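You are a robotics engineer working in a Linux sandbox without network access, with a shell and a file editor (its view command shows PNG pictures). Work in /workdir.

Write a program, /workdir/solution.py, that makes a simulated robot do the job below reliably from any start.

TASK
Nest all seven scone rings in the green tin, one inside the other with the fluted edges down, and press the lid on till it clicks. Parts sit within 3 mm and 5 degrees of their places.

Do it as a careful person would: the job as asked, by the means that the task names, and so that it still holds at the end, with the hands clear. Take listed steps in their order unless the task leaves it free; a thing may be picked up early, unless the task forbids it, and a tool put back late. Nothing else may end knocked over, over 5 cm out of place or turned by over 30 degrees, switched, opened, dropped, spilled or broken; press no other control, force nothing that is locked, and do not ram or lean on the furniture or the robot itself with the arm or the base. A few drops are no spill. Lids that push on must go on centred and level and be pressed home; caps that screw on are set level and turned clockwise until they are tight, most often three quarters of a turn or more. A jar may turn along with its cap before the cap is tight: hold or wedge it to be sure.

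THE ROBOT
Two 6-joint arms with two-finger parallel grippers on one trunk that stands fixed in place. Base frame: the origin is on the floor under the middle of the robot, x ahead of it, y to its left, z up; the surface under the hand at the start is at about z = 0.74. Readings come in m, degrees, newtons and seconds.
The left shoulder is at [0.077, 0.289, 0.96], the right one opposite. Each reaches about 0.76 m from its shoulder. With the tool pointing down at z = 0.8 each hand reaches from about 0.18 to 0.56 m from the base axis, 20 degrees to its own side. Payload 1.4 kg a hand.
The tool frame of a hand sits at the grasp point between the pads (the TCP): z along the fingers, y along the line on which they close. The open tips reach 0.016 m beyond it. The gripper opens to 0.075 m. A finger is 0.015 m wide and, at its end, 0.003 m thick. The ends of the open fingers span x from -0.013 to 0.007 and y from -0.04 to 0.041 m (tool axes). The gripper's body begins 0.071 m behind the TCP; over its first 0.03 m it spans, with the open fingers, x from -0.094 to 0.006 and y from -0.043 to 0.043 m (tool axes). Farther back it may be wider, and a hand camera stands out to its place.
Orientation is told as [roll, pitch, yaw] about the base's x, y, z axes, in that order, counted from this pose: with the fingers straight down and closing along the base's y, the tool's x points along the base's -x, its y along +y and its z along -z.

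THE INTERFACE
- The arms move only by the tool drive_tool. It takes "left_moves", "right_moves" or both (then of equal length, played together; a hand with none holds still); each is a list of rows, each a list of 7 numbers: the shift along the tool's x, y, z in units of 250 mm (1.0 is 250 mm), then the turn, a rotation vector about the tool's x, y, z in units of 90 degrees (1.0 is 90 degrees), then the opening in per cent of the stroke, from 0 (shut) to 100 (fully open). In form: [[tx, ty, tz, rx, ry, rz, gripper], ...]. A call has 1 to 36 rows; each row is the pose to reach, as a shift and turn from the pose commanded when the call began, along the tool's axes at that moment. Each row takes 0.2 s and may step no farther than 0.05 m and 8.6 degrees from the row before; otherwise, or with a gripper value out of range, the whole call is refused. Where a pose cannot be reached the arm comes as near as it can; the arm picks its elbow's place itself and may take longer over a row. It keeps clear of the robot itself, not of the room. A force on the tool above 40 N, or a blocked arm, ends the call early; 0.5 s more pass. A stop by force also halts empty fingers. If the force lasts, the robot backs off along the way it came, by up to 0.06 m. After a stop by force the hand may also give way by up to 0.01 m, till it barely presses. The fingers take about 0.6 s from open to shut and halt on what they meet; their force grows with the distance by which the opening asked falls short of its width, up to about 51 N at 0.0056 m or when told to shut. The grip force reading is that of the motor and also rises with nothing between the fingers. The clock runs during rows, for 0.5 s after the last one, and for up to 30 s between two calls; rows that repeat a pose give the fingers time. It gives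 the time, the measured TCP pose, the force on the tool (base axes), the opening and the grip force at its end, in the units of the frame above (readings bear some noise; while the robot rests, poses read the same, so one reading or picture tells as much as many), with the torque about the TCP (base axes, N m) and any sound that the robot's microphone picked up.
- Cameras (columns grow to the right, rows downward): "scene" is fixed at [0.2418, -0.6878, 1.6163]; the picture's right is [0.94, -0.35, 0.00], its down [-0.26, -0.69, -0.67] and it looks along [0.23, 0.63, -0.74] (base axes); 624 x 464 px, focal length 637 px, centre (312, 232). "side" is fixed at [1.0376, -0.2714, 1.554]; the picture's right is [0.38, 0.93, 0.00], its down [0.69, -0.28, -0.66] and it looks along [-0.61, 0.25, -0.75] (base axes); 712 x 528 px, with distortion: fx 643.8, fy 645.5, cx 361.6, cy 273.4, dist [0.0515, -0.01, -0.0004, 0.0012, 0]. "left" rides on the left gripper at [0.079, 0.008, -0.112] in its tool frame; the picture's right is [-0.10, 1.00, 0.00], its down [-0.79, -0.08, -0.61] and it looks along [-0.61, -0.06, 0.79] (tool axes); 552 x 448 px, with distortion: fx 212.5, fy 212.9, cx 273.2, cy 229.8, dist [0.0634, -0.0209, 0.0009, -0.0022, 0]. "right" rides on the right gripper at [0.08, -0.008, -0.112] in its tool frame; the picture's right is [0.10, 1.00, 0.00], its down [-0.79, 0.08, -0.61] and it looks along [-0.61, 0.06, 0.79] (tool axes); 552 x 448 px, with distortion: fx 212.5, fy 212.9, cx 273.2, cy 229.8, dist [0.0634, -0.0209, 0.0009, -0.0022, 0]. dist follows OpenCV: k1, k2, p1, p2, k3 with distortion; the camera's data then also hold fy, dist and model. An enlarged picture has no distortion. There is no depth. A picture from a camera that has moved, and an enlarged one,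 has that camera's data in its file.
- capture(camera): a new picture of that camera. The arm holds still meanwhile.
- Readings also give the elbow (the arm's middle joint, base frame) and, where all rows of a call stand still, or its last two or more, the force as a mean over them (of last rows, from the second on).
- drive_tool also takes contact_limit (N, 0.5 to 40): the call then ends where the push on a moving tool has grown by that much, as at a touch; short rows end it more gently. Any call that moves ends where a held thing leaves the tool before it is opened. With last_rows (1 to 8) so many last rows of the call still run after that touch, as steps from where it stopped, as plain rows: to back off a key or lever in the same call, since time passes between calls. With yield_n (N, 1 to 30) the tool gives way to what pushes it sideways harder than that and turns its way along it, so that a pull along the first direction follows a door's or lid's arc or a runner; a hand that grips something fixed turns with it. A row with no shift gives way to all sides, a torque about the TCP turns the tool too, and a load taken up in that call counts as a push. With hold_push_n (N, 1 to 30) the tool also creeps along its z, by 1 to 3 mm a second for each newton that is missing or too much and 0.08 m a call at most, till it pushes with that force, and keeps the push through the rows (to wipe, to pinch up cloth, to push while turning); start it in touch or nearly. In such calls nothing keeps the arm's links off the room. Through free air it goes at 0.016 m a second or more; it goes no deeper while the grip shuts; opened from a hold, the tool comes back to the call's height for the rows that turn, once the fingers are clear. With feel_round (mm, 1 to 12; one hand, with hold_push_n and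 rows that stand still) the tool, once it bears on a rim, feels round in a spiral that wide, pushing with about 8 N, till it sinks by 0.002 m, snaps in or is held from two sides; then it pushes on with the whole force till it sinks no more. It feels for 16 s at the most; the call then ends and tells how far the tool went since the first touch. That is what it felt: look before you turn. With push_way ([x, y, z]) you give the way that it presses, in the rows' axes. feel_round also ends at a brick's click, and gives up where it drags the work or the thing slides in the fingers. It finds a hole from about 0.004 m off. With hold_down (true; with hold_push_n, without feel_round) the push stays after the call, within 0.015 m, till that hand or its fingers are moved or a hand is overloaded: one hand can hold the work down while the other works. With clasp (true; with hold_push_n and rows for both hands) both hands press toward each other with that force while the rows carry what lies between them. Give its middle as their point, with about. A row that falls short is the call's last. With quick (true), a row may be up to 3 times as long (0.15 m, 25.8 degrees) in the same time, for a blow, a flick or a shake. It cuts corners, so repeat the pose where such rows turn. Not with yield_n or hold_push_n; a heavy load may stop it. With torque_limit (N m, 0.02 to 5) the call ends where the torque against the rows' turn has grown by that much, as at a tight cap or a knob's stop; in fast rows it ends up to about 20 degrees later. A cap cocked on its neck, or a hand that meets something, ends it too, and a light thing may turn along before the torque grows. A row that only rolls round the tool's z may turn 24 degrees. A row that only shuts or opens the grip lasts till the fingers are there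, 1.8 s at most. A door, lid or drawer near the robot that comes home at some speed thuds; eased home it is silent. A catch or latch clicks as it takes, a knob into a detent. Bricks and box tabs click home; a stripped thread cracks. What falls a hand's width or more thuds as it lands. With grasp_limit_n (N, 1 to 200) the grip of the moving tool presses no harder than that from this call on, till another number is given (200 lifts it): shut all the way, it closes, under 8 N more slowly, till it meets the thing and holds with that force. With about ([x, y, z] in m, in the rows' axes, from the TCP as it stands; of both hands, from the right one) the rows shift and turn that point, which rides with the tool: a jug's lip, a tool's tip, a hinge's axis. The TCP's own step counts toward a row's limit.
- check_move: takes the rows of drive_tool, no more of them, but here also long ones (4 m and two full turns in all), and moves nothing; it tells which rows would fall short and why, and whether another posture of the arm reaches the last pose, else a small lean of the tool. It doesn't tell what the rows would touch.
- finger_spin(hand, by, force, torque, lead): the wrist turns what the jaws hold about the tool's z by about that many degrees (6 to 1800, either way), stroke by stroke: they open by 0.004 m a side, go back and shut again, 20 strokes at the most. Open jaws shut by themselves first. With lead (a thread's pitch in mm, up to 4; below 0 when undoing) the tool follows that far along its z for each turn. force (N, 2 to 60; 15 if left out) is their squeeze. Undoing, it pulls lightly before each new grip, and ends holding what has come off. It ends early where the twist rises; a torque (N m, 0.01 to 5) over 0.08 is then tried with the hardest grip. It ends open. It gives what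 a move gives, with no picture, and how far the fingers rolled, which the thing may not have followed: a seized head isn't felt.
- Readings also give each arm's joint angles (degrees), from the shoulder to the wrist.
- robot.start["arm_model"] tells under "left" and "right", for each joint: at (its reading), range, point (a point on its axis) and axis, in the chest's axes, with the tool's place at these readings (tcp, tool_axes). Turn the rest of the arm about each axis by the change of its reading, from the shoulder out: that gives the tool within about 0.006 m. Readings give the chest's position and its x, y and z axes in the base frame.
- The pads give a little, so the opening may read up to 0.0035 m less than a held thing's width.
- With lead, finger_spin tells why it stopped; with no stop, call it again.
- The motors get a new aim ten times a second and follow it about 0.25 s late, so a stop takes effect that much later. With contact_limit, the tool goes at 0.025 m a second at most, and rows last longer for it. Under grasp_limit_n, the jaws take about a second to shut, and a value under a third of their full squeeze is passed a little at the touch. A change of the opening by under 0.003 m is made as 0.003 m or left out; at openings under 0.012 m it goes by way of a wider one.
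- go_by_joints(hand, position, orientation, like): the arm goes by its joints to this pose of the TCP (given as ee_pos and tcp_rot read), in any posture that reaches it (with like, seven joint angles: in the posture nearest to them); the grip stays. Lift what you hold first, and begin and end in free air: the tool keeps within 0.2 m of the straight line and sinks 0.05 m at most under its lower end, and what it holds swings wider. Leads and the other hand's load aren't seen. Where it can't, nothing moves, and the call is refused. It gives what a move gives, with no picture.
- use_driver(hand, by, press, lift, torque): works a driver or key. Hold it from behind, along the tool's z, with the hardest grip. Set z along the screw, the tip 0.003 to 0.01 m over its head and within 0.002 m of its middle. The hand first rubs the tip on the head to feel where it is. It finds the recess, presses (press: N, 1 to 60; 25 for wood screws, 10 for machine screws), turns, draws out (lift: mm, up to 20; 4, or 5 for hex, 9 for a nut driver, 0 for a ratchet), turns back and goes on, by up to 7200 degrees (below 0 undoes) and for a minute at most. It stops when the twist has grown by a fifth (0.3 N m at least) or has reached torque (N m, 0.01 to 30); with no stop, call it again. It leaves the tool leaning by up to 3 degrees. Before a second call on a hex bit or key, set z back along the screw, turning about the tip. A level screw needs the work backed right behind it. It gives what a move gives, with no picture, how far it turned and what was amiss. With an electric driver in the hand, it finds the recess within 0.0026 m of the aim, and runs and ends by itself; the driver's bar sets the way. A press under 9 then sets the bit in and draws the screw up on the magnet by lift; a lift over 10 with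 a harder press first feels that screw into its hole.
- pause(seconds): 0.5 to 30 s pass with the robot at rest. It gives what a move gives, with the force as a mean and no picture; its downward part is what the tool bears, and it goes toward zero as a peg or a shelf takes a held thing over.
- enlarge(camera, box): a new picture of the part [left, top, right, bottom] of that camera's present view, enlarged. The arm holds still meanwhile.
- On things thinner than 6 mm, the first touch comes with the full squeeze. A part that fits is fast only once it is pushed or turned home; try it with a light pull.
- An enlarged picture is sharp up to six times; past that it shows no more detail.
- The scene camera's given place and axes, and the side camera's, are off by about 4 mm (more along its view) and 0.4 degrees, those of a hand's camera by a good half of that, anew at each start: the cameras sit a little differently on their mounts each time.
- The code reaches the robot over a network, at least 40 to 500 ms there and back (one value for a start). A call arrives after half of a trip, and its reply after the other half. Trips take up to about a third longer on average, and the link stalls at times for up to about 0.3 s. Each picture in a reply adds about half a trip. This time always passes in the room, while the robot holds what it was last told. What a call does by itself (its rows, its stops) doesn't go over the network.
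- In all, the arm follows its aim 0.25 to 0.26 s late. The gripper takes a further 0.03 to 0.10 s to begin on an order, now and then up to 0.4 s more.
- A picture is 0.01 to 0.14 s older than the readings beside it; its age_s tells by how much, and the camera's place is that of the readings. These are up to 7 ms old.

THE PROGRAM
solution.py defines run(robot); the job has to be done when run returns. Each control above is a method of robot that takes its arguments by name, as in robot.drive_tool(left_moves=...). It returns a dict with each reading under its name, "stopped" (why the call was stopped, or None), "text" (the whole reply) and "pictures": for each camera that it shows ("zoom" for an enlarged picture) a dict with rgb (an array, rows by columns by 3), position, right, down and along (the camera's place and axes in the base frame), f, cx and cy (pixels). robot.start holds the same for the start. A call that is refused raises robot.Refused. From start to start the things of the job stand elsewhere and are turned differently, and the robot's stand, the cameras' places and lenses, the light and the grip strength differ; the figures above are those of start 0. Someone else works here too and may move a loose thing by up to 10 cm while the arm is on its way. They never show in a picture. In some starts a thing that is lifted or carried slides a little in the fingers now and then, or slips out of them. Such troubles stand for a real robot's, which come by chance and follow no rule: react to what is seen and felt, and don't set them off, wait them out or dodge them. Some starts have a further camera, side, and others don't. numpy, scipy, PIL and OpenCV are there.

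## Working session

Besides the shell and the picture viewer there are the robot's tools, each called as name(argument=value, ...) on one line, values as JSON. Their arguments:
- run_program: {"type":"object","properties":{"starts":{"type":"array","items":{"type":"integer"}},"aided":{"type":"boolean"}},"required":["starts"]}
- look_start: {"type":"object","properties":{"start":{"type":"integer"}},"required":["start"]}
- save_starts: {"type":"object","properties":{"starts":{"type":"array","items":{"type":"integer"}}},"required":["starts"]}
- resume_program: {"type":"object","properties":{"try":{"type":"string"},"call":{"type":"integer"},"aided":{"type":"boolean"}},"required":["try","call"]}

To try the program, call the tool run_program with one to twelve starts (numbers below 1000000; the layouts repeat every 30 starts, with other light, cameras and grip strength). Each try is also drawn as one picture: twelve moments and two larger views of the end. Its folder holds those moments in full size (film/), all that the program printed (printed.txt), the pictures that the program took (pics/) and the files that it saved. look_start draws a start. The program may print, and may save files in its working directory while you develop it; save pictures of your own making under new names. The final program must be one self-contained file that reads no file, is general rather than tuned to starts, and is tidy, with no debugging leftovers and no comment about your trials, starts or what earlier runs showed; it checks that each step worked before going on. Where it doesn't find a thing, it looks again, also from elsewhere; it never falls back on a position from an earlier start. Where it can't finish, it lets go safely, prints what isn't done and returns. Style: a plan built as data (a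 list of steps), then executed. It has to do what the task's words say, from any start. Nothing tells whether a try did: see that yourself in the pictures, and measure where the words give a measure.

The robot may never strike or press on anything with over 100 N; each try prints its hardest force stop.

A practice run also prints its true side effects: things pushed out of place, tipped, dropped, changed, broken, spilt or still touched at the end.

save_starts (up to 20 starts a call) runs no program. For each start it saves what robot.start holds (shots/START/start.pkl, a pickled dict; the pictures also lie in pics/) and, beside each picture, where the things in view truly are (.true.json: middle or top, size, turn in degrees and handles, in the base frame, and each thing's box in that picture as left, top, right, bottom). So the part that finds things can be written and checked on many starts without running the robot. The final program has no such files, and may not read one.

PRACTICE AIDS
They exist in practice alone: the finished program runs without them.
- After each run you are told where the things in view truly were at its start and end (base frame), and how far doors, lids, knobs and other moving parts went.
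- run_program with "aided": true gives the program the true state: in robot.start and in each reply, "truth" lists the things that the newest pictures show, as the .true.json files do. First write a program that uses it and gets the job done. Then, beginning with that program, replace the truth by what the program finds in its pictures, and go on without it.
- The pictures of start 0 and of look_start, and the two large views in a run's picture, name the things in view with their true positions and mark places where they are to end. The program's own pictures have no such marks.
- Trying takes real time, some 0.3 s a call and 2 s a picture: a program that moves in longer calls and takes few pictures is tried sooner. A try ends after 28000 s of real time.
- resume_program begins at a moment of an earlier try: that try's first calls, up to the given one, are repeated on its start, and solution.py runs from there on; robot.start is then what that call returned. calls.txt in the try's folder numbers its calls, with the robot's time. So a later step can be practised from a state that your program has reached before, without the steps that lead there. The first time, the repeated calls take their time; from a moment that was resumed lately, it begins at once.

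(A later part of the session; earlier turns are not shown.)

```bash
cd /workdir && cat src/25_parts.py src/30_arm.py
```

```text
# ---------------------------------------------------------------------------------------------------------- parts

TIN_FLOOR = 4 * MM
LABEL_TOP, LABEL_BOTTOM = 27.3 * MM, 3 * MM
KNOB_WIDTH = 23 * MM
LID_SHUT = 31.5 * MM
ENOUGH_SUPPORT = {"ring": 0.42, "tin": 0.25, "lid": 0.22}


@dataclass(eq=False)
class Part:
    """A round thing. Its frame sits in the middle of its foot; rim is the radius and the height of its top edge."""
    name: str
    kind: str
    radius: float
    height: float
    rim: tuple
    place: np.ndarray = None

    @property
    def hub(self):
        """The middle of the rim."""
        return UP * self.rim[1]

    def bounds(self, pose, margin=12 * MM):
        return apply(pose, np.vstack([circle(self.radius + margin, z, 12) for z in (0, self.height)]))

    def displaced(self, pose, x):
        """The pose shifted by x[:3] and tilted by x[3:5] about the middle of the rim."""
        pivot = frame(self.hub)
        return moved(pose @ pivot, x[:3], [x[3], x[4], 0]) @ inverse(pivot)

    def edges(self, eye):
        """The kinds and the points of the outlines that an eye sees, all in the part's frame."""
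        near = bearing(eye)
        if self.kind == "ring":
            return [("ring", circle(*self.rim))]
        side = np.arccos(min(self.radius / length(eye[:2]), 0.9))
        if self.kind == "lid":
            return [("lid", arc(*self.rim, near + side, near - side + 2 * np.pi)),
                    ("lid", arc(self.rim[0], 0, near - side, near + side))]
        return [("tin", circle(*self.rim))] + [(kind, arc(self.radius, z, near - 0.85 * side, near + 0.85 * side))
                                               for kind, z in (("lid", LABEL_TOP), ("tin", LABEL_BOTTOM))]

    def hide(self, view, pose):
        """Marks what the part hides in a view."""
        top, bottom = (apply(pose, circle(self.radius, z, 24)) for z in (self.rim[1], 0))
        if self.kind == "lid":
            view.cover(np.vstack([top, bottom]), 2 * MM)
        else:
            for index in range(24):
                view.cover(np.vstack([top[[index - 1, index]], bottom[[index - 1, index]]]), 2 * MM)


def scone_ring(diameter):
    radius, height = diameter * MM / 2, 32 * MM
    return Part(f"the {diameter} mm ring", "ring", radius, height, (radius - RIM, height - RIM))


@dataclass
class Sighting:
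    """Where a part's foot is, how well the picture bears that out, and where the rings inside it stand."""
    pose: np.ndarray
    support: float
    inside: dict

    @property
    def point(self):
        return self.pose[:3, 3]


def refine(view, part, guess, spread=4 * MM, tilt=0.8 * DEG, inside=None, windows=(2.5, 1.5, 1, 0.7)):
    """Fits a part's outlines to a view. `inside` gives rings in it with their offsets and how sure those are."""
    inside = inside or {}
    eye = apply(inverse(guess), view.pose[:3, 3])
    edges = part.edges(eye)
    own = len(edges)
    for ring, (offset, _) in inside.items():
        rim = arc(*ring.rim, bearing(eye), bearing(eye) + 2 * np.pi) + apply(inverse(guess), guess[:3, 3] + np.r_[offset, TIN_FLOOR])
        crossing = rim + (eye - rim) * (part.height - rim[0, 2]) / (eye[2] - rim[0, 2])
        edges.append(("ring", rim[length(crossing[:, :2]) < part.rim[0] - RIM]))

    def outlines(x):
        body = part.displaced(guess, x)
        shifts = np.vstack([np.zeros((own, 2)), x[5:].reshape(-1, 2)])
        return [apply(body, points) + np.r_[shift, 0] for (_, points), shift in zip(edges, shifts)]

    kinds = [kind for kind, _ in edges]
    spreads = np.r_[np.broadcast_to(spread, 3), tilt, tilt, np.repeat([doubt for _, doubt in inside.values()], 2)]
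    x = view.fit(kinds, outlines, spreads, windows)
    responses = [view.responses(kind, points) for kind, points in zip(kinds, outlines(x))]
    return Sighting(part.displaced(guess, x), mean_support(np.concatenate(responses[:own]), 30),
                    {ring: (offset + shift, mean_support(seen, 12)) for (ring, (offset, _)), shift, seen
                     in zip(inside.items(), x[5:].reshape(-1, 2), responses[own:])})


def sharpen(view, part, pose, tilt):
    """A part's pose with its distance from the camera measured as well as can be."""
    if part.kind != "ring":
        return pose
    rim = circle(part.rim[0] + 0.1 * MM, part.rim[1], 160)
    return part.displaced(pose, view.fit_bead(lambda x: apply(part.displaced(pose, x), rim), [4 * MM] * 3 + [tilt] * 2))


def mean_support(responses, least):
    return float(responses.sum() / max(len(responses), least))


def sight(view, part, guess, reach, rise=8 * MM, tilt=0.8 * DEG):
    """The best fit of a part within `reach` sideways and `rise` up or down from a guess."""
    eye = view.pose[:3, 3]
    plane = guess @ frame(part.hub)
    share = rise / abs((eye - plane[:3, 3]) @ plane[:3, 2])
    scales = 1 + np.linspace(-share, share, 1 + 2 * round(share * part.rim[0] / (0.8 * MM))) * (share * part.rim[0] > 0.4 * MM)
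    found = view.circles(part.kind, part.rim[0] * scales, plane, reach, 0.5 * MM if reach < 0.04 else MM, 2)
    likeliest = sorted([(score, eye + (centre - eye) / scale) for scale, circles in zip(scales, found) for score, centre in circles],
                       key=lambda candidate: -candidate[0])[:3]
    guesses = [guess] + [moved(guess, centre - plane[:3, 3]) for _, centre in likeliest]
    return max((refine(view, part, start, [4 * MM, 4 * MM, rise / 2], tilt) for start in guesses), key=lambda fit: fit.support)


# ----------------------------------------------------------------------------------------------------------- arms

JOINT_MARGINS = np.array([[5, 5, 28, 6, 5, 5], [5, 5, 12, 6, 5, 5]]).T * DEG
STRAIGHT_ELBOW = 14 * DEG
NEAREST = 0.23
NEAREST_CAMERA = 0.1
JOINT_DOUBT = 2.5 * DEG

# For each joint: how far friction leaves it behind its aim, the least step that it follows, and its stiffness in N m.
SLACK = np.array([0.16, 0.36, 0.17, 0.22, 0.22, 0.16]) * DEG
LEAST_STEP = np.array([0.1, 0.6, 0, 0, 0, 0.5]) * DEG
STIFFNESS = np.array([80, 80, 80, 10, 10, 10])
MISS_WEIGHTS = np.array([1, 1, 0.5, 0.04, 0.04, 0.02])


class Trouble(Exception):
    """A step did not go as planned."""


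class Arm:
    """One arm. Its poses are true ones: the readings corrected by the joints' offsets, as far as they are known."""

    def __init__(self, robot, name):
        self.robot, self.name = robot, name
        start = robot.start
        model = {key: np.array(value) for key, value in start["arm_model"][name].items()}
        chest = frame(start["chest position"], np.array(start["chest axes"]).T)
        self.real = length(model["axis"]) > 0.5
        self.points = apply(chest, model["point"][self.real])
        self.axes = model["axis"][self.real] @ chest[:3, :3].T
        self.limits = model["range"][self.real] * DEG
        self.model_joints = model["at"][self.real] * DEG
        self.model_pose = chest @ frame(model["tcp"], model["tool_axes"].T)
        self.base = self.points[0, :2]
        self.side = np.sign(self.base[1])
        self.offsets, self.doubt = np.zeros(6), np.eye(6) * JOINT_DOUBT ** 2
        self.take(start)
        self.aim, self.opening, self.push = self.reading, STROKE, 0.0
        self.given_mount = inverse(self.reading) @ camera_pose(start["pictures"][name])
        self.mount = self.given_mount

    def chain(self, joints, spot=np.zeros(3)):
        """The tool's pose at these joint angles, and its Jacobian; both for a spot given in the tool's axes."""
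        motion, axes, points = np.eye(4), [], []
        for axis, point, angle in zip(self.axes, self.points, joints - self.model_joints):
            axes.append(motion[:3, :3] @ axis)
            points.append(apply(motion, point))
            rotation = turn(axis * angle)
            motion = motion @ frame(point - rotation @ point, rotation)
        pose = motion @ self.model_pose @ frame(spot)
        return pose, np.c_[np.cross(axes, pose[:3, 3] - np.array(points)), axes].T

    def solve(self, pose):
        """The joint angles with the elbow up that give this true pose, or None."""
        joints = np.array([0, 40, 80, 55, 90, 0]) * DEG
        joints[0] = bearing(pose[:2, 3] - self.base) * np.sign(self.axes[0, 2])
        for _ in range(20):
            reached, jacobian = self.chain(joints + self.offsets)
            miss = difference(pose, reached)
            if length(miss) < 0.5 * MM:
                return joints
            step = np.linalg.solve(jacobian.T @ jacobian + 1e-5 * np.eye(6), jacobian.T @ miss)
            joints = np.clip(joints + step / max(1, 2 * np.abs(step).max()), *self.limits.T)
            joints[2] = max(joints[2], STRAIGHT_ELBOW + 4 * DEG)
        return None

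    def reaches(self, pose):
        joints = self.solve(pose)
        return (joints is not None and np.all(np.abs(joints[:, None] - self.limits) > JOINT_MARGINS)
                and length((pose @ self.mount)[:2, 3] - self.base) > NEAREST_CAMERA)

    def stance(self, point, lean=0.0, twist=0.0):
        """The pose at this point with the fingers leaning away from the arm's base."""
        return frame(point, tool_axes(bearing(point[:2] - self.base) + twist, -lean))

    def polar(self, distance, angle, z, lean=0.0, twist=0.0):
        return self.stance(np.r_[self.base + distance * toward(angle), z], lean, twist)

    def error(self, joints, offsets=None):
        """The motion that takes a read pose to the true one."""
        return self.chain(joints + (self.offsets if offsets is None else offsets))[0] @ inverse(self.chain(joints)[0])

    @property
    def pose(self):
        return self.error(self.joints) @ self.reading

    @property
    def tip_height(self):
        return apply(self.pose, FINGERTIP)[2]

    def upright(self, foot, twist=0.0):
        """The pose of a part that stands at this point, with its x away from the arm's base but for the twist."""
        return frame(foot, turn(UP * (bearing(foot[:2] - self.base) + twist)))

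    def sensitivity(self, point):
        """How a point that the hand's camera sees, and the level there, move with the joints' offsets."""
        pose, jacobian = self.chain(self.joints + self.offsets)
        return np.vstack([jacobian[:3] + np.cross(jacobian[3:].T, point - pose[:3, 3]).T, jacobian[3:5]])

    def learn(self, seen, foot, errors):
        """Corrects the offsets by a part that was seen in one pose and truly stands upright at `foot`."""
        rows = self.sensitivity(seen[:3, 3])
        gain = self.doubt @ rows.T @ np.linalg.inv(rows @ self.doubt @ rows.T + np.diag(np.square(errors)))
        step = gain @ np.r_[foot - seen[:3, 3], np.cross(seen[:3, 2], UP)[:2]]
        self.offsets, self.doubt = self.offsets + step, self.doubt - gain @ rows @ self.doubt
        return seen[:3, 3] + rows[:3] @ step

    def take(self, reply):
        roll, pitch, yaw = np.array(reply[self.name + "_tcp_rot"]) * DEG
        self.reading = frame(reply[self.name + "_ee_pos"], tool_axes(yaw, pitch, roll))
        self.joints = np.array(reply[self.name + "_joint angles"])[self.real] * DEG
        self.gap = reply[self.name + "_finger_gap"]
        self.force = np.array(reply[self.name + "_ft_force"])
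        self.reply = reply

    def drive(self, aims, opening=None):
        """Plays aims for the readings, one a row."""
        self.opening = self.opening if opening is None else float(np.clip(opening, 0, STROKE))
        for first in range(0, len(aims), 36):
            part = aims[first:first + 36]
            steps = [inverse(self.aim) @ aim for aim in part]
            rows = [[*step[:3, 3] / 0.25, *turn_vector(step[:3, :3]) / (90 * DEG), 100 * self.opening / STROKE] for step in steps]
            self.take(self.robot.drive_tool(**{self.name + "_moves": np.array(rows).tolist()}))
            self.aim = part[-1]
            ended = self.reply["stopped"] or ("out of reach" if "out of reach" in self.reply["text"] else None)
            if ended:
                self.aim, self.push = self.reading, 0.0
                raise Trouble(f"the {self.name} arm stopped short ({ended})")

    def route(self, poses, pace):
        """Aims along straight lines through these true poses; the tool turns with its bearing from the base."""
        def radial(point):
            return turn(UP * bearing(point[:2] - self.base))

        aims, sag = [self.aim], np.clip(self.aim[2, 3] - self.reading[2, 3], 0, 12 * MM)
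        for pose in poses:
            joints = self.solve(pose)
            start, end = aims[-1], moved(inverse(self.error(self.joints if joints is None else joints)) @ pose, UP * sag)
            first, last = (radial(aim[:3, 3]).T @ aim[:3, :3] for aim in (start, end))
            points = np.linspace(start[:3, 3], end[:3, 3], 200)
            distances = length(points[:, :2] - self.base)
            widening = np.maximum(min(NEAREST, distances[0], distances[-1]) / distances, 1)
            points[:, :2] = self.base + (points[:, :2] - self.base) * widening[:, None]
            path = [frame(point, radial(point) @ turn(turn_vector(last @ first.T) * share) @ first)
                    for point, share in zip(points, np.linspace(0, 1, len(points)))]
            steps = np.array([difference(*pair) for pair in zip(path[1:], path)])
            effort = np.r_[0, np.cumsum(np.maximum(length(steps[:, :3]) / pace, length(steps[:, 3:]) / (7 * DEG)))]
            marks = np.linspace(0, effort[-1], int(effort[-1]) + 2)[1:-1]
            aims += [path[index] for index in np.searchsorted(effort, marks)] + [end]
        return aims[1:]

    def go(self, *poses, opening=None, pace=0.04):
        aims = self.route(poses, pace)
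        self.drive(aims + aims[-1:], opening)

    def steer(self, goal, point=FINGERTIP, push=0.0):
        """Goes to a pose close by, placing a point of the tool best, and bears down there with `push` newtons."""
        joints = self.joints + self.offsets
        target = goal @ inverse(self.pose) @ self.chain(joints)[0] @ frame(point)
        free = np.ones(6, bool)
        for _ in range(2):
            step = np.zeros(6)
            for _ in range(4):
                reached, jacobian = self.chain(joints + step, point)
                miss = difference(target, reached)
                step[free] += np.linalg.lstsq(jacobian[:, free] * MISS_WEIGHTS[:, None], miss * MISS_WEIGHTS, rcond=None)[0]
            free &= np.abs(step) >= LEAST_STEP
        count = 2 + int(max(length(goal[:3, 3] - self.pose[:3, 3]) / (8 * MM), np.abs(step).max() / (2 * DEG), abs(push - self.push) / 5))
        start = self.joints + SLACK * np.tanh(step / (0.1 * DEG))
        pushes, self.push = np.linspace(self.push, push, count + 1)[1:], push
        rows = start + np.outer(np.arange(1, count + 1) / count, step) - np.outer(pushes, jacobian[2] / STIFFNESS)
        aims = [self.chain(row)[0] @ inverse(self.chain(self.joints)[0]) @ self.reading for row in rows]
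        self.drive(aims + aims[-1:])

    def lift(self, height):
        self.steer(moved(self.pose, UP * height))

    def grip(self, opening):
        self.drive([self.aim] * 2, opening)

    def look(self, points=None):
        """A view from the hand: enlarged around the given points, or else of everything."""
        if points is None:
            picture = mosaic(self.robot, self.name, 2)
        else:
            picture = enlarged(self.robot, self.name, View(self.robot.start["pictures"][self.name], self.pose @ self.mount), points)
        tool = self.error(self.joints) @ camera_pose(picture) @ inverse(self.given_mount)
        return View(picture, tool @ self.mount, tool)

    def mount_error(self):
        """How far the hand's camera sits from where it is thought to, by the open fingers in its picture."""
        edges = finger_outlines(self.gap)
        view = self.look(apply(self.pose, np.vstack(edges)))
        return view.fit(["finger"] * len(edges), lambda x: [apply(view.tool, edge - x) for edge in edges],
                        [4 * MM] * 3, (8, 5, 3, 2, 1, 0.7, 0.7))

    def inspect(self, points=None):
        """A view in which the gripper itself is masked."""
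        view = self.look(points)
        view.cover_gripper(view.tool, self.gap)
        return view
```

```bash
cd /workdir && cat src/40_bench.py src/50_hands.py
```

```text
# ------------------------------------------------------------------------------------------------ finding the parts

FARTHEST = 0.8
TRAVEL_TIPS = TABLE + 0.09
LOOKOUT_Z = 0.93
WATCHING_DISTANCE = 0.19
SURE_HINT, FAINT_HINT = 0.38, 0.15

# Places for a hand that has no work: distance from its base, bearing toward the robot's middle, and height.
OUT_OF_THE_PICTURE = {"left": (0.22, 35 * DEG, 0.96), "right": (0.22, 35 * DEG, 0.96)}
OUT_OF_THE_WAY = {"left": (0.2, 0, 0.96), "right": (0.2, -30 * DEG, 0.96)}


def facing(arm, distance, heading, place):
    """The high pose, so far from the arm's base on this heading, in which the hand's camera faces a place."""
    way = place - arm.base - (distance - 0.1) * toward(heading)
    lean = np.clip(np.arctan2(length(way), 0.27) - 20 * DEG, 0, 35 * DEG)
    return frame(np.r_[arm.base + distance * toward(heading), LOOKOUT_Z], tool_axes(bearing(way), -lean))


class Bench:
    """The arms, and what is known of the parts' places."""

    def __init__(self, robot):
        self.robot = robot
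        self.arms = [Arm(robot, name) for name in ("left", "right")]
        self.tin = Part("the tin", "tin", 51 * MM, 40 * MM, (49.8 * MM, 39.8 * MM))
        self.lid = Part("the lid", "lid", 55 * MM, 33 * MM, (54.5 * MM, 10.5 * MM))
        self.rings = [scone_ring(diameter) for diameter in range(90, 20, -10)]
        self.standing = [self.tin, *self.rings, self.lid]
        self.hints = {part: [] for part in self.standing}
        self.bare = []
        self.calibrated, self.parked, self.lost = set(), set(), set()

    def known(self, besides=None):
        return [part for part in self.standing if part.place is not None and part is not besides]

    def room(self, part, places):
        """The gap between the part, were it at these places, and its nearest neighbour."""
        gaps = [length(places - other.place) - other.radius - part.radius for other in self.known(part)]
        return np.min(gaps + [np.ones(places.shape[:-1])], axis=0)

    def free_spots(self, part):
        """Places with room for the part, where other parts have shown that there is bare table."""
        hull = cv2.convexHull(np.float32(self.bare))
        spots = np.array([spot for spot in itertools.product(np.arange(0.2, 0.75, 0.01), np.arange(-0.7, 0.7, 0.01))
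                          if cv2.pointPolygonTest(hull, spot, True) > -0.02])
        return spots[self.room(part, spots) > 15 * MM]

    def nearest_arm(self, place):
        return min(self.arms, key=lambda arm: length(place - arm.base))

    def travel(self, arm, pose, opening=None):
        """Takes an empty hand to a pose, high over the parts."""
        def raised(low):
            return moved(low, UP * max(TRAVEL_TIPS - apply(low, FINGERTIP)[2], 0))

        self.parked.discard(arm)
        if arm.tip_height < TRAVEL_TIPS - 0.02:
            arm.go(raised(arm.pose), pace=0.02)
        arm.go(raised(pose), pose, opening=opening)

    def park(self, arm, parks=OUT_OF_THE_WAY):
        distance, inward, z = parks[arm.name]
        self.travel(arm, arm.polar(distance, -arm.side * inward, z))
        if parks is OUT_OF_THE_WAY:
            self.parked.add(arm)

    def park_both(self, parks=OUT_OF_THE_WAY):
        for arm in sorted(self.arms, key=lambda arm: arm.side * arm.pose[1, 3]):
            if not (arm in self.parked and parks is OUT_OF_THE_WAY):
                self.park(arm, parks)

    def use(self, arm):
        """Clears the way for this arm, and calibrates it before its first work."""
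        for other in set(self.arms) - self.parked - {arm}:
            self.park(other)
        if arm not in self.calibrated:
            self.calibrate(arm)

    def note_hints(self, view, parts, middle, half):
        """Adds the places where a view suggests these parts; a place that two views suggest gains."""
        for kind in ENOUGH_SUPPORT:
            group = [part for part in parts if part.kind == kind]
            if not group:
                continue
            plane = frame(np.r_[middle, TABLE + group[0].rim[1]])
            for part, circles in zip(group, view.circles(kind, [part.rim[0] for part in group], plane, half, MM, 4)):
                old = self.hints[part]
                new = [(score, centre[:2]) for score, centre in circles
                       if score > FAINT_HINT and length(centre[:2] - self.nearest_arm(centre[:2]).base) < FARTHEST]
                both = [(max(a, b) + min(a, b) / 3, (p + q) / 2) for a, p in old for b, q in new if length(p - q) < 0.025]
                self.hints[part] = distinct(old + new + both, 0.025)

    def survey(self, parts, parks):
        """Looks for these parts with the fixed cameras."""
        self.park_both(parks)
        self.hints.update({part: [] for part in parts})
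        for camera in sorted(set(self.robot.start["pictures"]) - {arm.name for arm in self.arms}):
            self.note_hints(View(mosaic(self.robot, camera, 3)), parts, [0.5, 0.1], 0.6)

    def look_over(self):
        for parks in (OUT_OF_THE_PICTURE, OUT_OF_THE_WAY):
            missing = [part for part in self.standing if part.place is None]
            self.survey(missing, parks)
            for part in missing:
                if part is not self.lid and self.hints[part] and self.hints[part][0][0] > SURE_HINT:
                    part.place = self.hints[part].pop(0)[1]
            if len(self.known()) >= 4:
                return
        raise Trouble("the fixed cameras show too few of the parts")

    def lookout(self, arm, place, twist=0.0):
        """A high pose with a clear view of a place. The arm swings out no farther than parts are known to lie."""
        bearings = [bearing(spot - arm.base) for spot in self.bare + [part.place for part in self.known()]] + [0]
        heading = np.clip(bearing(place - arm.base), min(bearings), max(bearings))
        for distance in np.linspace(np.clip(length(place - arm.base) - 0.07, 0.24, 0.5), 0.24, 6):
            pose = facing(arm, distance, heading, place) @ frame([0, 0, 0], turn(UP * twist))
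            if arm.reaches(pose):
                break
        return pose

    def post(self, arm, place):
        """Sets an idle hand to watch a place from aside, clear of a hand that works there. Tells whether it could."""
        distance = np.clip(length(place - arm.base) - WATCHING_DISTANCE - 0.02, NEAREST, 0.45)
        for heading in np.linspace(bearing(place - arm.base), 0, 6):
            pose = facing(arm, distance, heading, place)
            if length(pose[:2, 3] - place) > WATCHING_DISTANCE and arm.reaches(pose):
                self.travel(arm, pose, 0)
                return True
        return False

    def glance(self, arm, part, place, twist=0.0):
        """Looks at a place from above. Returns where the part stands there, or None; what is seen tunes the arm."""
        self.travel(arm, self.lookout(arm, place, twist), STROKE)
        foot = np.r_[place, TABLE]
        rows = arm.sensitivity(foot)
        doubts = np.sqrt(np.diag(rows @ arm.doubt @ rows.T))
        reach = 25 * MM + 1.5 * doubts[:2].max()
        view = arm.inspect(part.bounds(frame(foot), reach))
        seen = sight(view, part, frame(foot), reach, min(8 * MM + 2 * doubts[2], 20 * MM), 3 * DEG)
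        if seen.support < ENOUGH_SUPPORT[part.kind] or abs(seen.point[2] - TABLE) > 10 * MM + 2 * doubts[2]:
            return None
        tilt = 0.4 * DEG + 0.02 * DEG / part.radius
        sideways = 5 * MM if length(seen.point[:2] - place) < 12 * MM + 3 * doubts[:2].max() else 1.0
        return arm.learn(sharpen(view, part, seen.pose, 3 * DEG), foot, [sideways, sideways, 3 * MM, tilt, tilt])[:2]

    def calibrate(self, arm):
        """Finds where the hand's camera sits, and the joints' offsets from how it sees the parts."""
        parts = sorted(self.known(self.lid), key=lambda part: length(part.place - arm.base))[:6]
        errors, twists = [], np.array([20, 0, -20]) * DEG
        for twist in twists:
            self.travel(arm, self.lookout(arm, parts[0].place, twist), STROKE)
            errors.append(arm.mount_error())
        arm.mount = frame(np.median(errors, axis=0)) @ arm.mount
        sightings = 0
        for _, part, twist in zip(range(9), itertools.cycle(parts), itertools.cycle(twists[::-1])):
            sightings += self.glance(arm, part, part.place, twist) is not None
            if sightings == 4:
                return self.calibrated.add(arm)
        raise Trouble(f"the {arm.name} hand's camera does not show the parts where they should be")

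    def scan(self, part, place):
        """Looks for a part all round a place with a hand's camera."""
        arm = self.nearest_arm(place)
        self.use(arm)
        self.travel(arm, self.lookout(arm, place), 0)
        self.hints[part] = []
        self.note_hints(arm.inspect(), [part], place, 0.3)

    def guesses(self, part):
        """Places where a part may be, from ever more thorough looks."""
        def hinted():
            hints, self.hints[part] = self.hints[part], []
            return [place for _, place in hints if self.room(part, place) > -5 * MM][:2]

        last = part.place
        if last is not None:
            yield last
            self.scan(part, last)
        yield from hinted()
        for parks in (OUT_OF_THE_WAY, OUT_OF_THE_PICTURE):
            self.survey([part], parks)
            yield from hinted()
        for _, place in distinct([(other.radius, other.place) for other in self.known(part)] + [(0, spot) for spot in self.bare], 0.12):
            self.scan(part, place)
            yield from hinted()

    def find(self, part):
        for guess in self.guesses(part):
            arm = self.nearest_arm(guess)
            self.use(arm)
            place = self.glance(arm, part, guess)
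            if place is not None and self.room(part, place) > -5 * MM:
                part.place = place
                self.lost.discard(part)
                return self.bare.append(place)
        raise Trouble(f"{part.name} is nowhere to be seen")

    def find_all(self):
        unknown = [part for part in self.standing if part.place is None]
        for part in sorted(self.known(), key=lambda part: part.place[1]) + unknown:
            self.find(part)
        for arm in set(self.arms) - self.calibrated:
            self.use(arm)

    def find_lost(self):
        for part in self.standing:
            if part in self.lost:
                self.find(part)

    def follow(self, arm, part, twist=0.0):
        """Where a standing part's foot is, each time from a new picture."""
        foot, reach, rise = np.r_[part.place, TABLE], 22 * MM, 12 * MM
        while True:
            view = arm.inspect(part.bounds(frame(foot), reach))
            seen = sight(view, part, arm.upright(foot, twist), reach, rise)
            if seen.support < ENOUGH_SUPPORT[part.kind]:
                raise Trouble(f"{part.name} is no longer where it was")
            foot, reach, rise = sharpen(view, part, seen.pose, 0.8 * DEG)[:3, 3], 10 * MM, 4 * MM
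            part.place = foot[:2]
            yield foot
# --------------------------------------------------------------------------------------------- handling the parts

CARRY = 58 * MM
WIDEST_ACROSS = 62 * MM
LEANS = np.arange(12, 52, 2) * DEG
LEAST_LID_LEAN = 20 * DEG
TWISTS = np.array([0, -20, 20, -40, 40]) * DEG
HOOK_DEPTH, HOOK_RADIUS = 12 * MM, 24 * MM


class Grasp:
    """One way to take a part: a lid by its knob, a narrow ring across, anything wider by its wall on the given side.

    `hold` is the part's pose in the tool's frame.
    """

    def __init__(self, arm, part, lean, side, deep=False):
        self.arm, self.part, self.lean, self.unseen = arm, part, lean, 0
        by_wall = part.kind != "lid" and 2 * part.radius > WIDEST_ACROSS
        if part.kind == "lid":
            self.width, self.opening, waist, tips = KNOB_WIDTH, 45 * MM, 26 * MM, 16 * MM
        else:
            self.width = 2 * RIM if by_wall else 2 * part.radius
            self.opening = self.width + (14 if by_wall else 12) * MM
            waist, tips = part.rim[1], part.height - (12 if deep else 8 if by_wall else 7) * MM
        axes = tool_axes(0, -lean)
        front, back = (finger_corners(0, 1, FINGER_HEIGHTS[:2])[corners] @ axes.T for corners in ([0, 4], [0, 2, 6]))
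        middle = np.mean([np.interp(front[0, 2] + waist - tips, edge[:, 2], edge[:, 0]) for edge in (front, back)])
        self.hold = self.meant = inverse(frame([-middle, side * part.rim[0] * by_wall, tips - front[0, 2]], axes))

    @property
    def pose(self):
        return self.arm.pose @ self.hold

    @property
    def middle(self):
        """The part's middle in the tool's frame."""
        return apply(self.hold, UP * self.part.height / 2)

    @property
    def grip_height(self):
        """How far over the part's foot the lowest fingertip is."""
        return apply(inverse(self.hold), FINGERTIP)[2]

    def tool(self, foot, twist=0.0):
        """The tool's pose that has the part upright at this point."""
        return self.arm.upright(foot, twist) @ inverse(self.hold)

    def closed_on_it(self):
        return max(self.width - 4.5 * MM, 0.2 * MM) < self.arm.gap < self.width + 2 * MM

    def track(self, view):
        """Measures anew how the part hangs in the fingers, and masks it in the view."""
        part, body, enough = self.part, view.tool @ self.hold, ENOUGH_SUPPORT[self.part.kind]
        seen = refine(view, part, body, 2 * MM, 2 * DEG)
        if seen.support < enough:
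            seen = sight(view, part, body, 10 * MM, 6 * MM, 4 * DEG)
        self.unseen = self.unseen + 1 if seen.support < 0.8 * enough else 0
        if not self.unseen:
            change = difference(sharpen(view, part, seen.pose, 2 * DEG) @ frame(part.hub), body @ frame(part.hub))
            slid = length(change[:3]) > 3 * MM or length(change[3:]) > 3 * DEG
            self.hold = inverse(view.tool) @ part.displaced(body, change if slid else change / 2)
        drift = difference(self.hold @ frame(part.hub), self.meant @ frame(part.hub))
        if not self.closed_on_it() or self.unseen > 3 or length(drift[:3]) > 9 * MM or length(drift[3:]) > 12 * DEG:
            raise Trouble(f"{part.name} has slipped")
        part.hide(view, view.tool @ self.hold)


def close_in(arm, goals, stages, point=FINGERTIP):
    """Steers down onto ever newly measured goals, through (height over it, sideways tolerance) stages in mm."""
    goal = next(goals)
    for height, tolerance in np.array(stages) * MM:
        held_up = 0.0
        for leniency in np.linspace(1, 2.2, 7):
            arm.steer(moved(arm.pose, -UP * held_up) if held_up else moved(goal, UP * height), point)
            goal = next(goals)
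            miss = apply(arm.pose, point) - apply(goal, point) - UP * height
            if held_up and miss[2] > 3.5 * MM:
                raise Trouble(f"something is in the {arm.name} hand's way")
            held_up = miss[2] * (miss[2] > 3.5 * MM)
            if not held_up and length(miss[:2]) < tolerance * leniency and abs(miss[2]) < (tolerance + MM) * leniency:
                break
        else:
            raise Trouble(f"the {arm.name} hand does not settle where it should")
    return goal


class Hands(Bench):
    """Picks parts up, puts them down and draws them nearer."""

    def __init__(self, robot):
        super().__init__(robot)
        self.held = None
        self.ranges = np.array([self.range(lean) for lean in LEANS])

    def range(self, lean):
        """How far from its base an arm can work with this lean."""
        arm, near, far = self.arms[0], 0.35, FARTHEST
        while far - near > 2 * MM:
            middle = (near + far) / 2
            fits = all(arm.reaches(arm.polar(middle, 0, TABLE + z, lean)) for z in (0.035, 0.11))
            near, far = (middle, far) if fits else (near, middle)
        return near - 3 * MM

    def lean(self, arm, part, *places):
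        """The least lean with which the arm handles the part at all these places; a right angle if there is none."""
        distance = np.max(np.broadcast_arrays(*[length(place - arm.base) for place in places]), axis=0)
        lean = np.r_[LEANS, 90 * DEG][np.searchsorted(self.ranges, distance)]
        return np.maximum(lean, LEAST_LID_LEAN * (part is self.lid))

    def pick(self, arm, part, lean, deep=False):
        self.use(arm)
        foot = np.r_[part.place, TABLE]

        def merit(choice):
            grasp, twist = choice
            tool = grasp.tool(foot, twist)
            fingers = apply(tool, np.outer([-1, 1], [0, grasp.opening / 2, 0]))[:, :2]
            room = self.room(part, fingers).min() + part.radius
            return arm.reaches(tool) and arm.reaches(moved(tool, UP * 0.07)), min(room, 16 * MM) - abs(twist) / DEG * 0.05 * MM

        grasps = [Grasp(arm, part, lean, side, deep) for side in (arm.side, -arm.side)]
        grasp, twist = max(itertools.product(grasps, TWISTS), key=merit)
        depth = (part.height - grasp.grip_height) / MM
        self.lost.add(part)
        self.travel(arm, grasp.tool(foot + UP * (depth + 40) * MM, twist), grasp.opening)
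        goals = (grasp.tool(foot, twist) for foot in self.follow(arm, part, twist))
        goal = close_in(arm, goals, [(depth + 22, 6), (depth + 6, 2), (3, 3), (0, 1.5)])
        hold = inverse(arm.pose) @ goal @ grasp.hold
        grasp.hold, self.held = moved(hold, [0, grasp.hold[1, 3] - hold[1, 3], 0]), grasp
        arm.grip(0)
        if not grasp.closed_on_it():
            raise Trouble(f"the fingers missed {part.name}")
        arm.lift(CARRY)
        grasp.track(arm.inspect(part.bounds(grasp.pose)))
        return grasp

    def carry(self, grasp, place, height=CARRY):
        if grasp.pose[2, 3] < TABLE + CARRY - 8 * MM:
            grasp.arm.lift(TABLE + CARRY - grasp.pose[2, 3])
        grasp.arm.go(grasp.tool(np.r_[place, TABLE + height]), pace=0.03)

    def let_go(self, grasp, wider):
        """Opens the fingers by so much and lifts them clear."""
        grasp.arm.grip(grasp.arm.gap + wider)
        self.held = None
        grasp.arm.lift(grasp.part.height - grasp.grip_height + 22 * MM)

    def put_down(self, grasp, place):
        self.carry(grasp, place)
        grasp.part.place = place
        for height in (20 * MM, 4 * MM, -6 * MM):
            grasp.arm.steer(grasp.tool(np.r_[place, TABLE + height]), grasp.middle)
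        self.let_go(grasp, 10 * MM)
        self.lost.discard(grasp.part)

    def best_spot(self, arm, part, most_lean, cost):
        """Of the free spots that the arm reaches, the one with the least cost(spots); roomy and near ones go first."""
        spots = self.free_spots(part)
        spots = spots[(self.lean(arm, part, spots) <= most_lean) & (length(spots - arm.base) > 0.33)]
        if not len(spots):
            raise Trouble(f"there is no room to put {part.name} down")
        bother = length(spots - part.place) / 0.2 - np.minimum(self.room(part, spots), 0.04) / (12 * MM)
        return spots[np.argmin(cost(spots) + bother)]

    def shift(self, part, cost):
        """Moves a part to the free spot with the least cost(spots)."""
        arm = self.nearest_arm(part.place)
        if self.lean(arm, part, part.place) > (40 * DEG if part.kind != "lid" and part.radius > HOOK_RADIUS else LEANS[-1]):
            self.pull(arm, part)
        spot = self.best_spot(arm, part, max(self.lean(arm, part, part.place), 30 * DEG), cost)
        self.put_down(self.pick(arm, part, self.lean(arm, part, part.place, spot), deep=True), spot)

    def pull(self, arm, part):
        """Hooks the shut fingers into a part that is too far off to be picked up, and draws it nearer."""
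        self.use(arm)
        ways = -toward(bearing(part.place - arm.base) + np.array([0, -12, 12, -24, 24, -36, 36]) * DEG).T
        pulls = ways * ((length(part.place - arm.base) - 0.6) / (ways @ ways[0]))[:, None]
        paths = part.place + np.linspace(0.2, 1, 9)[:, None, None] * pulls
        pull = pulls[np.minimum(self.room(part, paths).min(0), 12 * MM).argmax()]
        inset = unit(pull) * max(part.radius - HOOK_RADIUS, 0)

        def hook(foot, lean):
            tip = arm.stance(foot + np.r_[inset, part.height - HOOK_DEPTH], lean)
            return tip @ frame(-UP * TIP_Z, turn(UP * arm.side * 90 * DEG))

        leans = [lean for lean in np.arange(30, 58, 2) * DEG
                 if all(arm.reaches(hook(np.r_[part.place - 5 * MM * ways[0], TABLE + z], lean)) for z in (0, 0.07))]
        if not leans or part.kind == "lid":
            raise Trouble(f"{part.name} is out of reach")
        self.lost.add(part)
        self.travel(arm, hook(np.r_[part.place, TABLE + 50 * MM], leans[0]), 0)
        goal = close_in(arm, (hook(foot, leans[0]) for foot in self.follow(arm, part)), [(34, 6), (20, 3), (0, 4)])
        for share in np.linspace(0, 1, 2 + int(length(pull) / 0.025))[1:]:
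            arm.steer(moved(goal, np.r_[share * pull, 0]))
        arm.lift(40 * MM)
        part.place = part.place + pull
        self.find(part)
```

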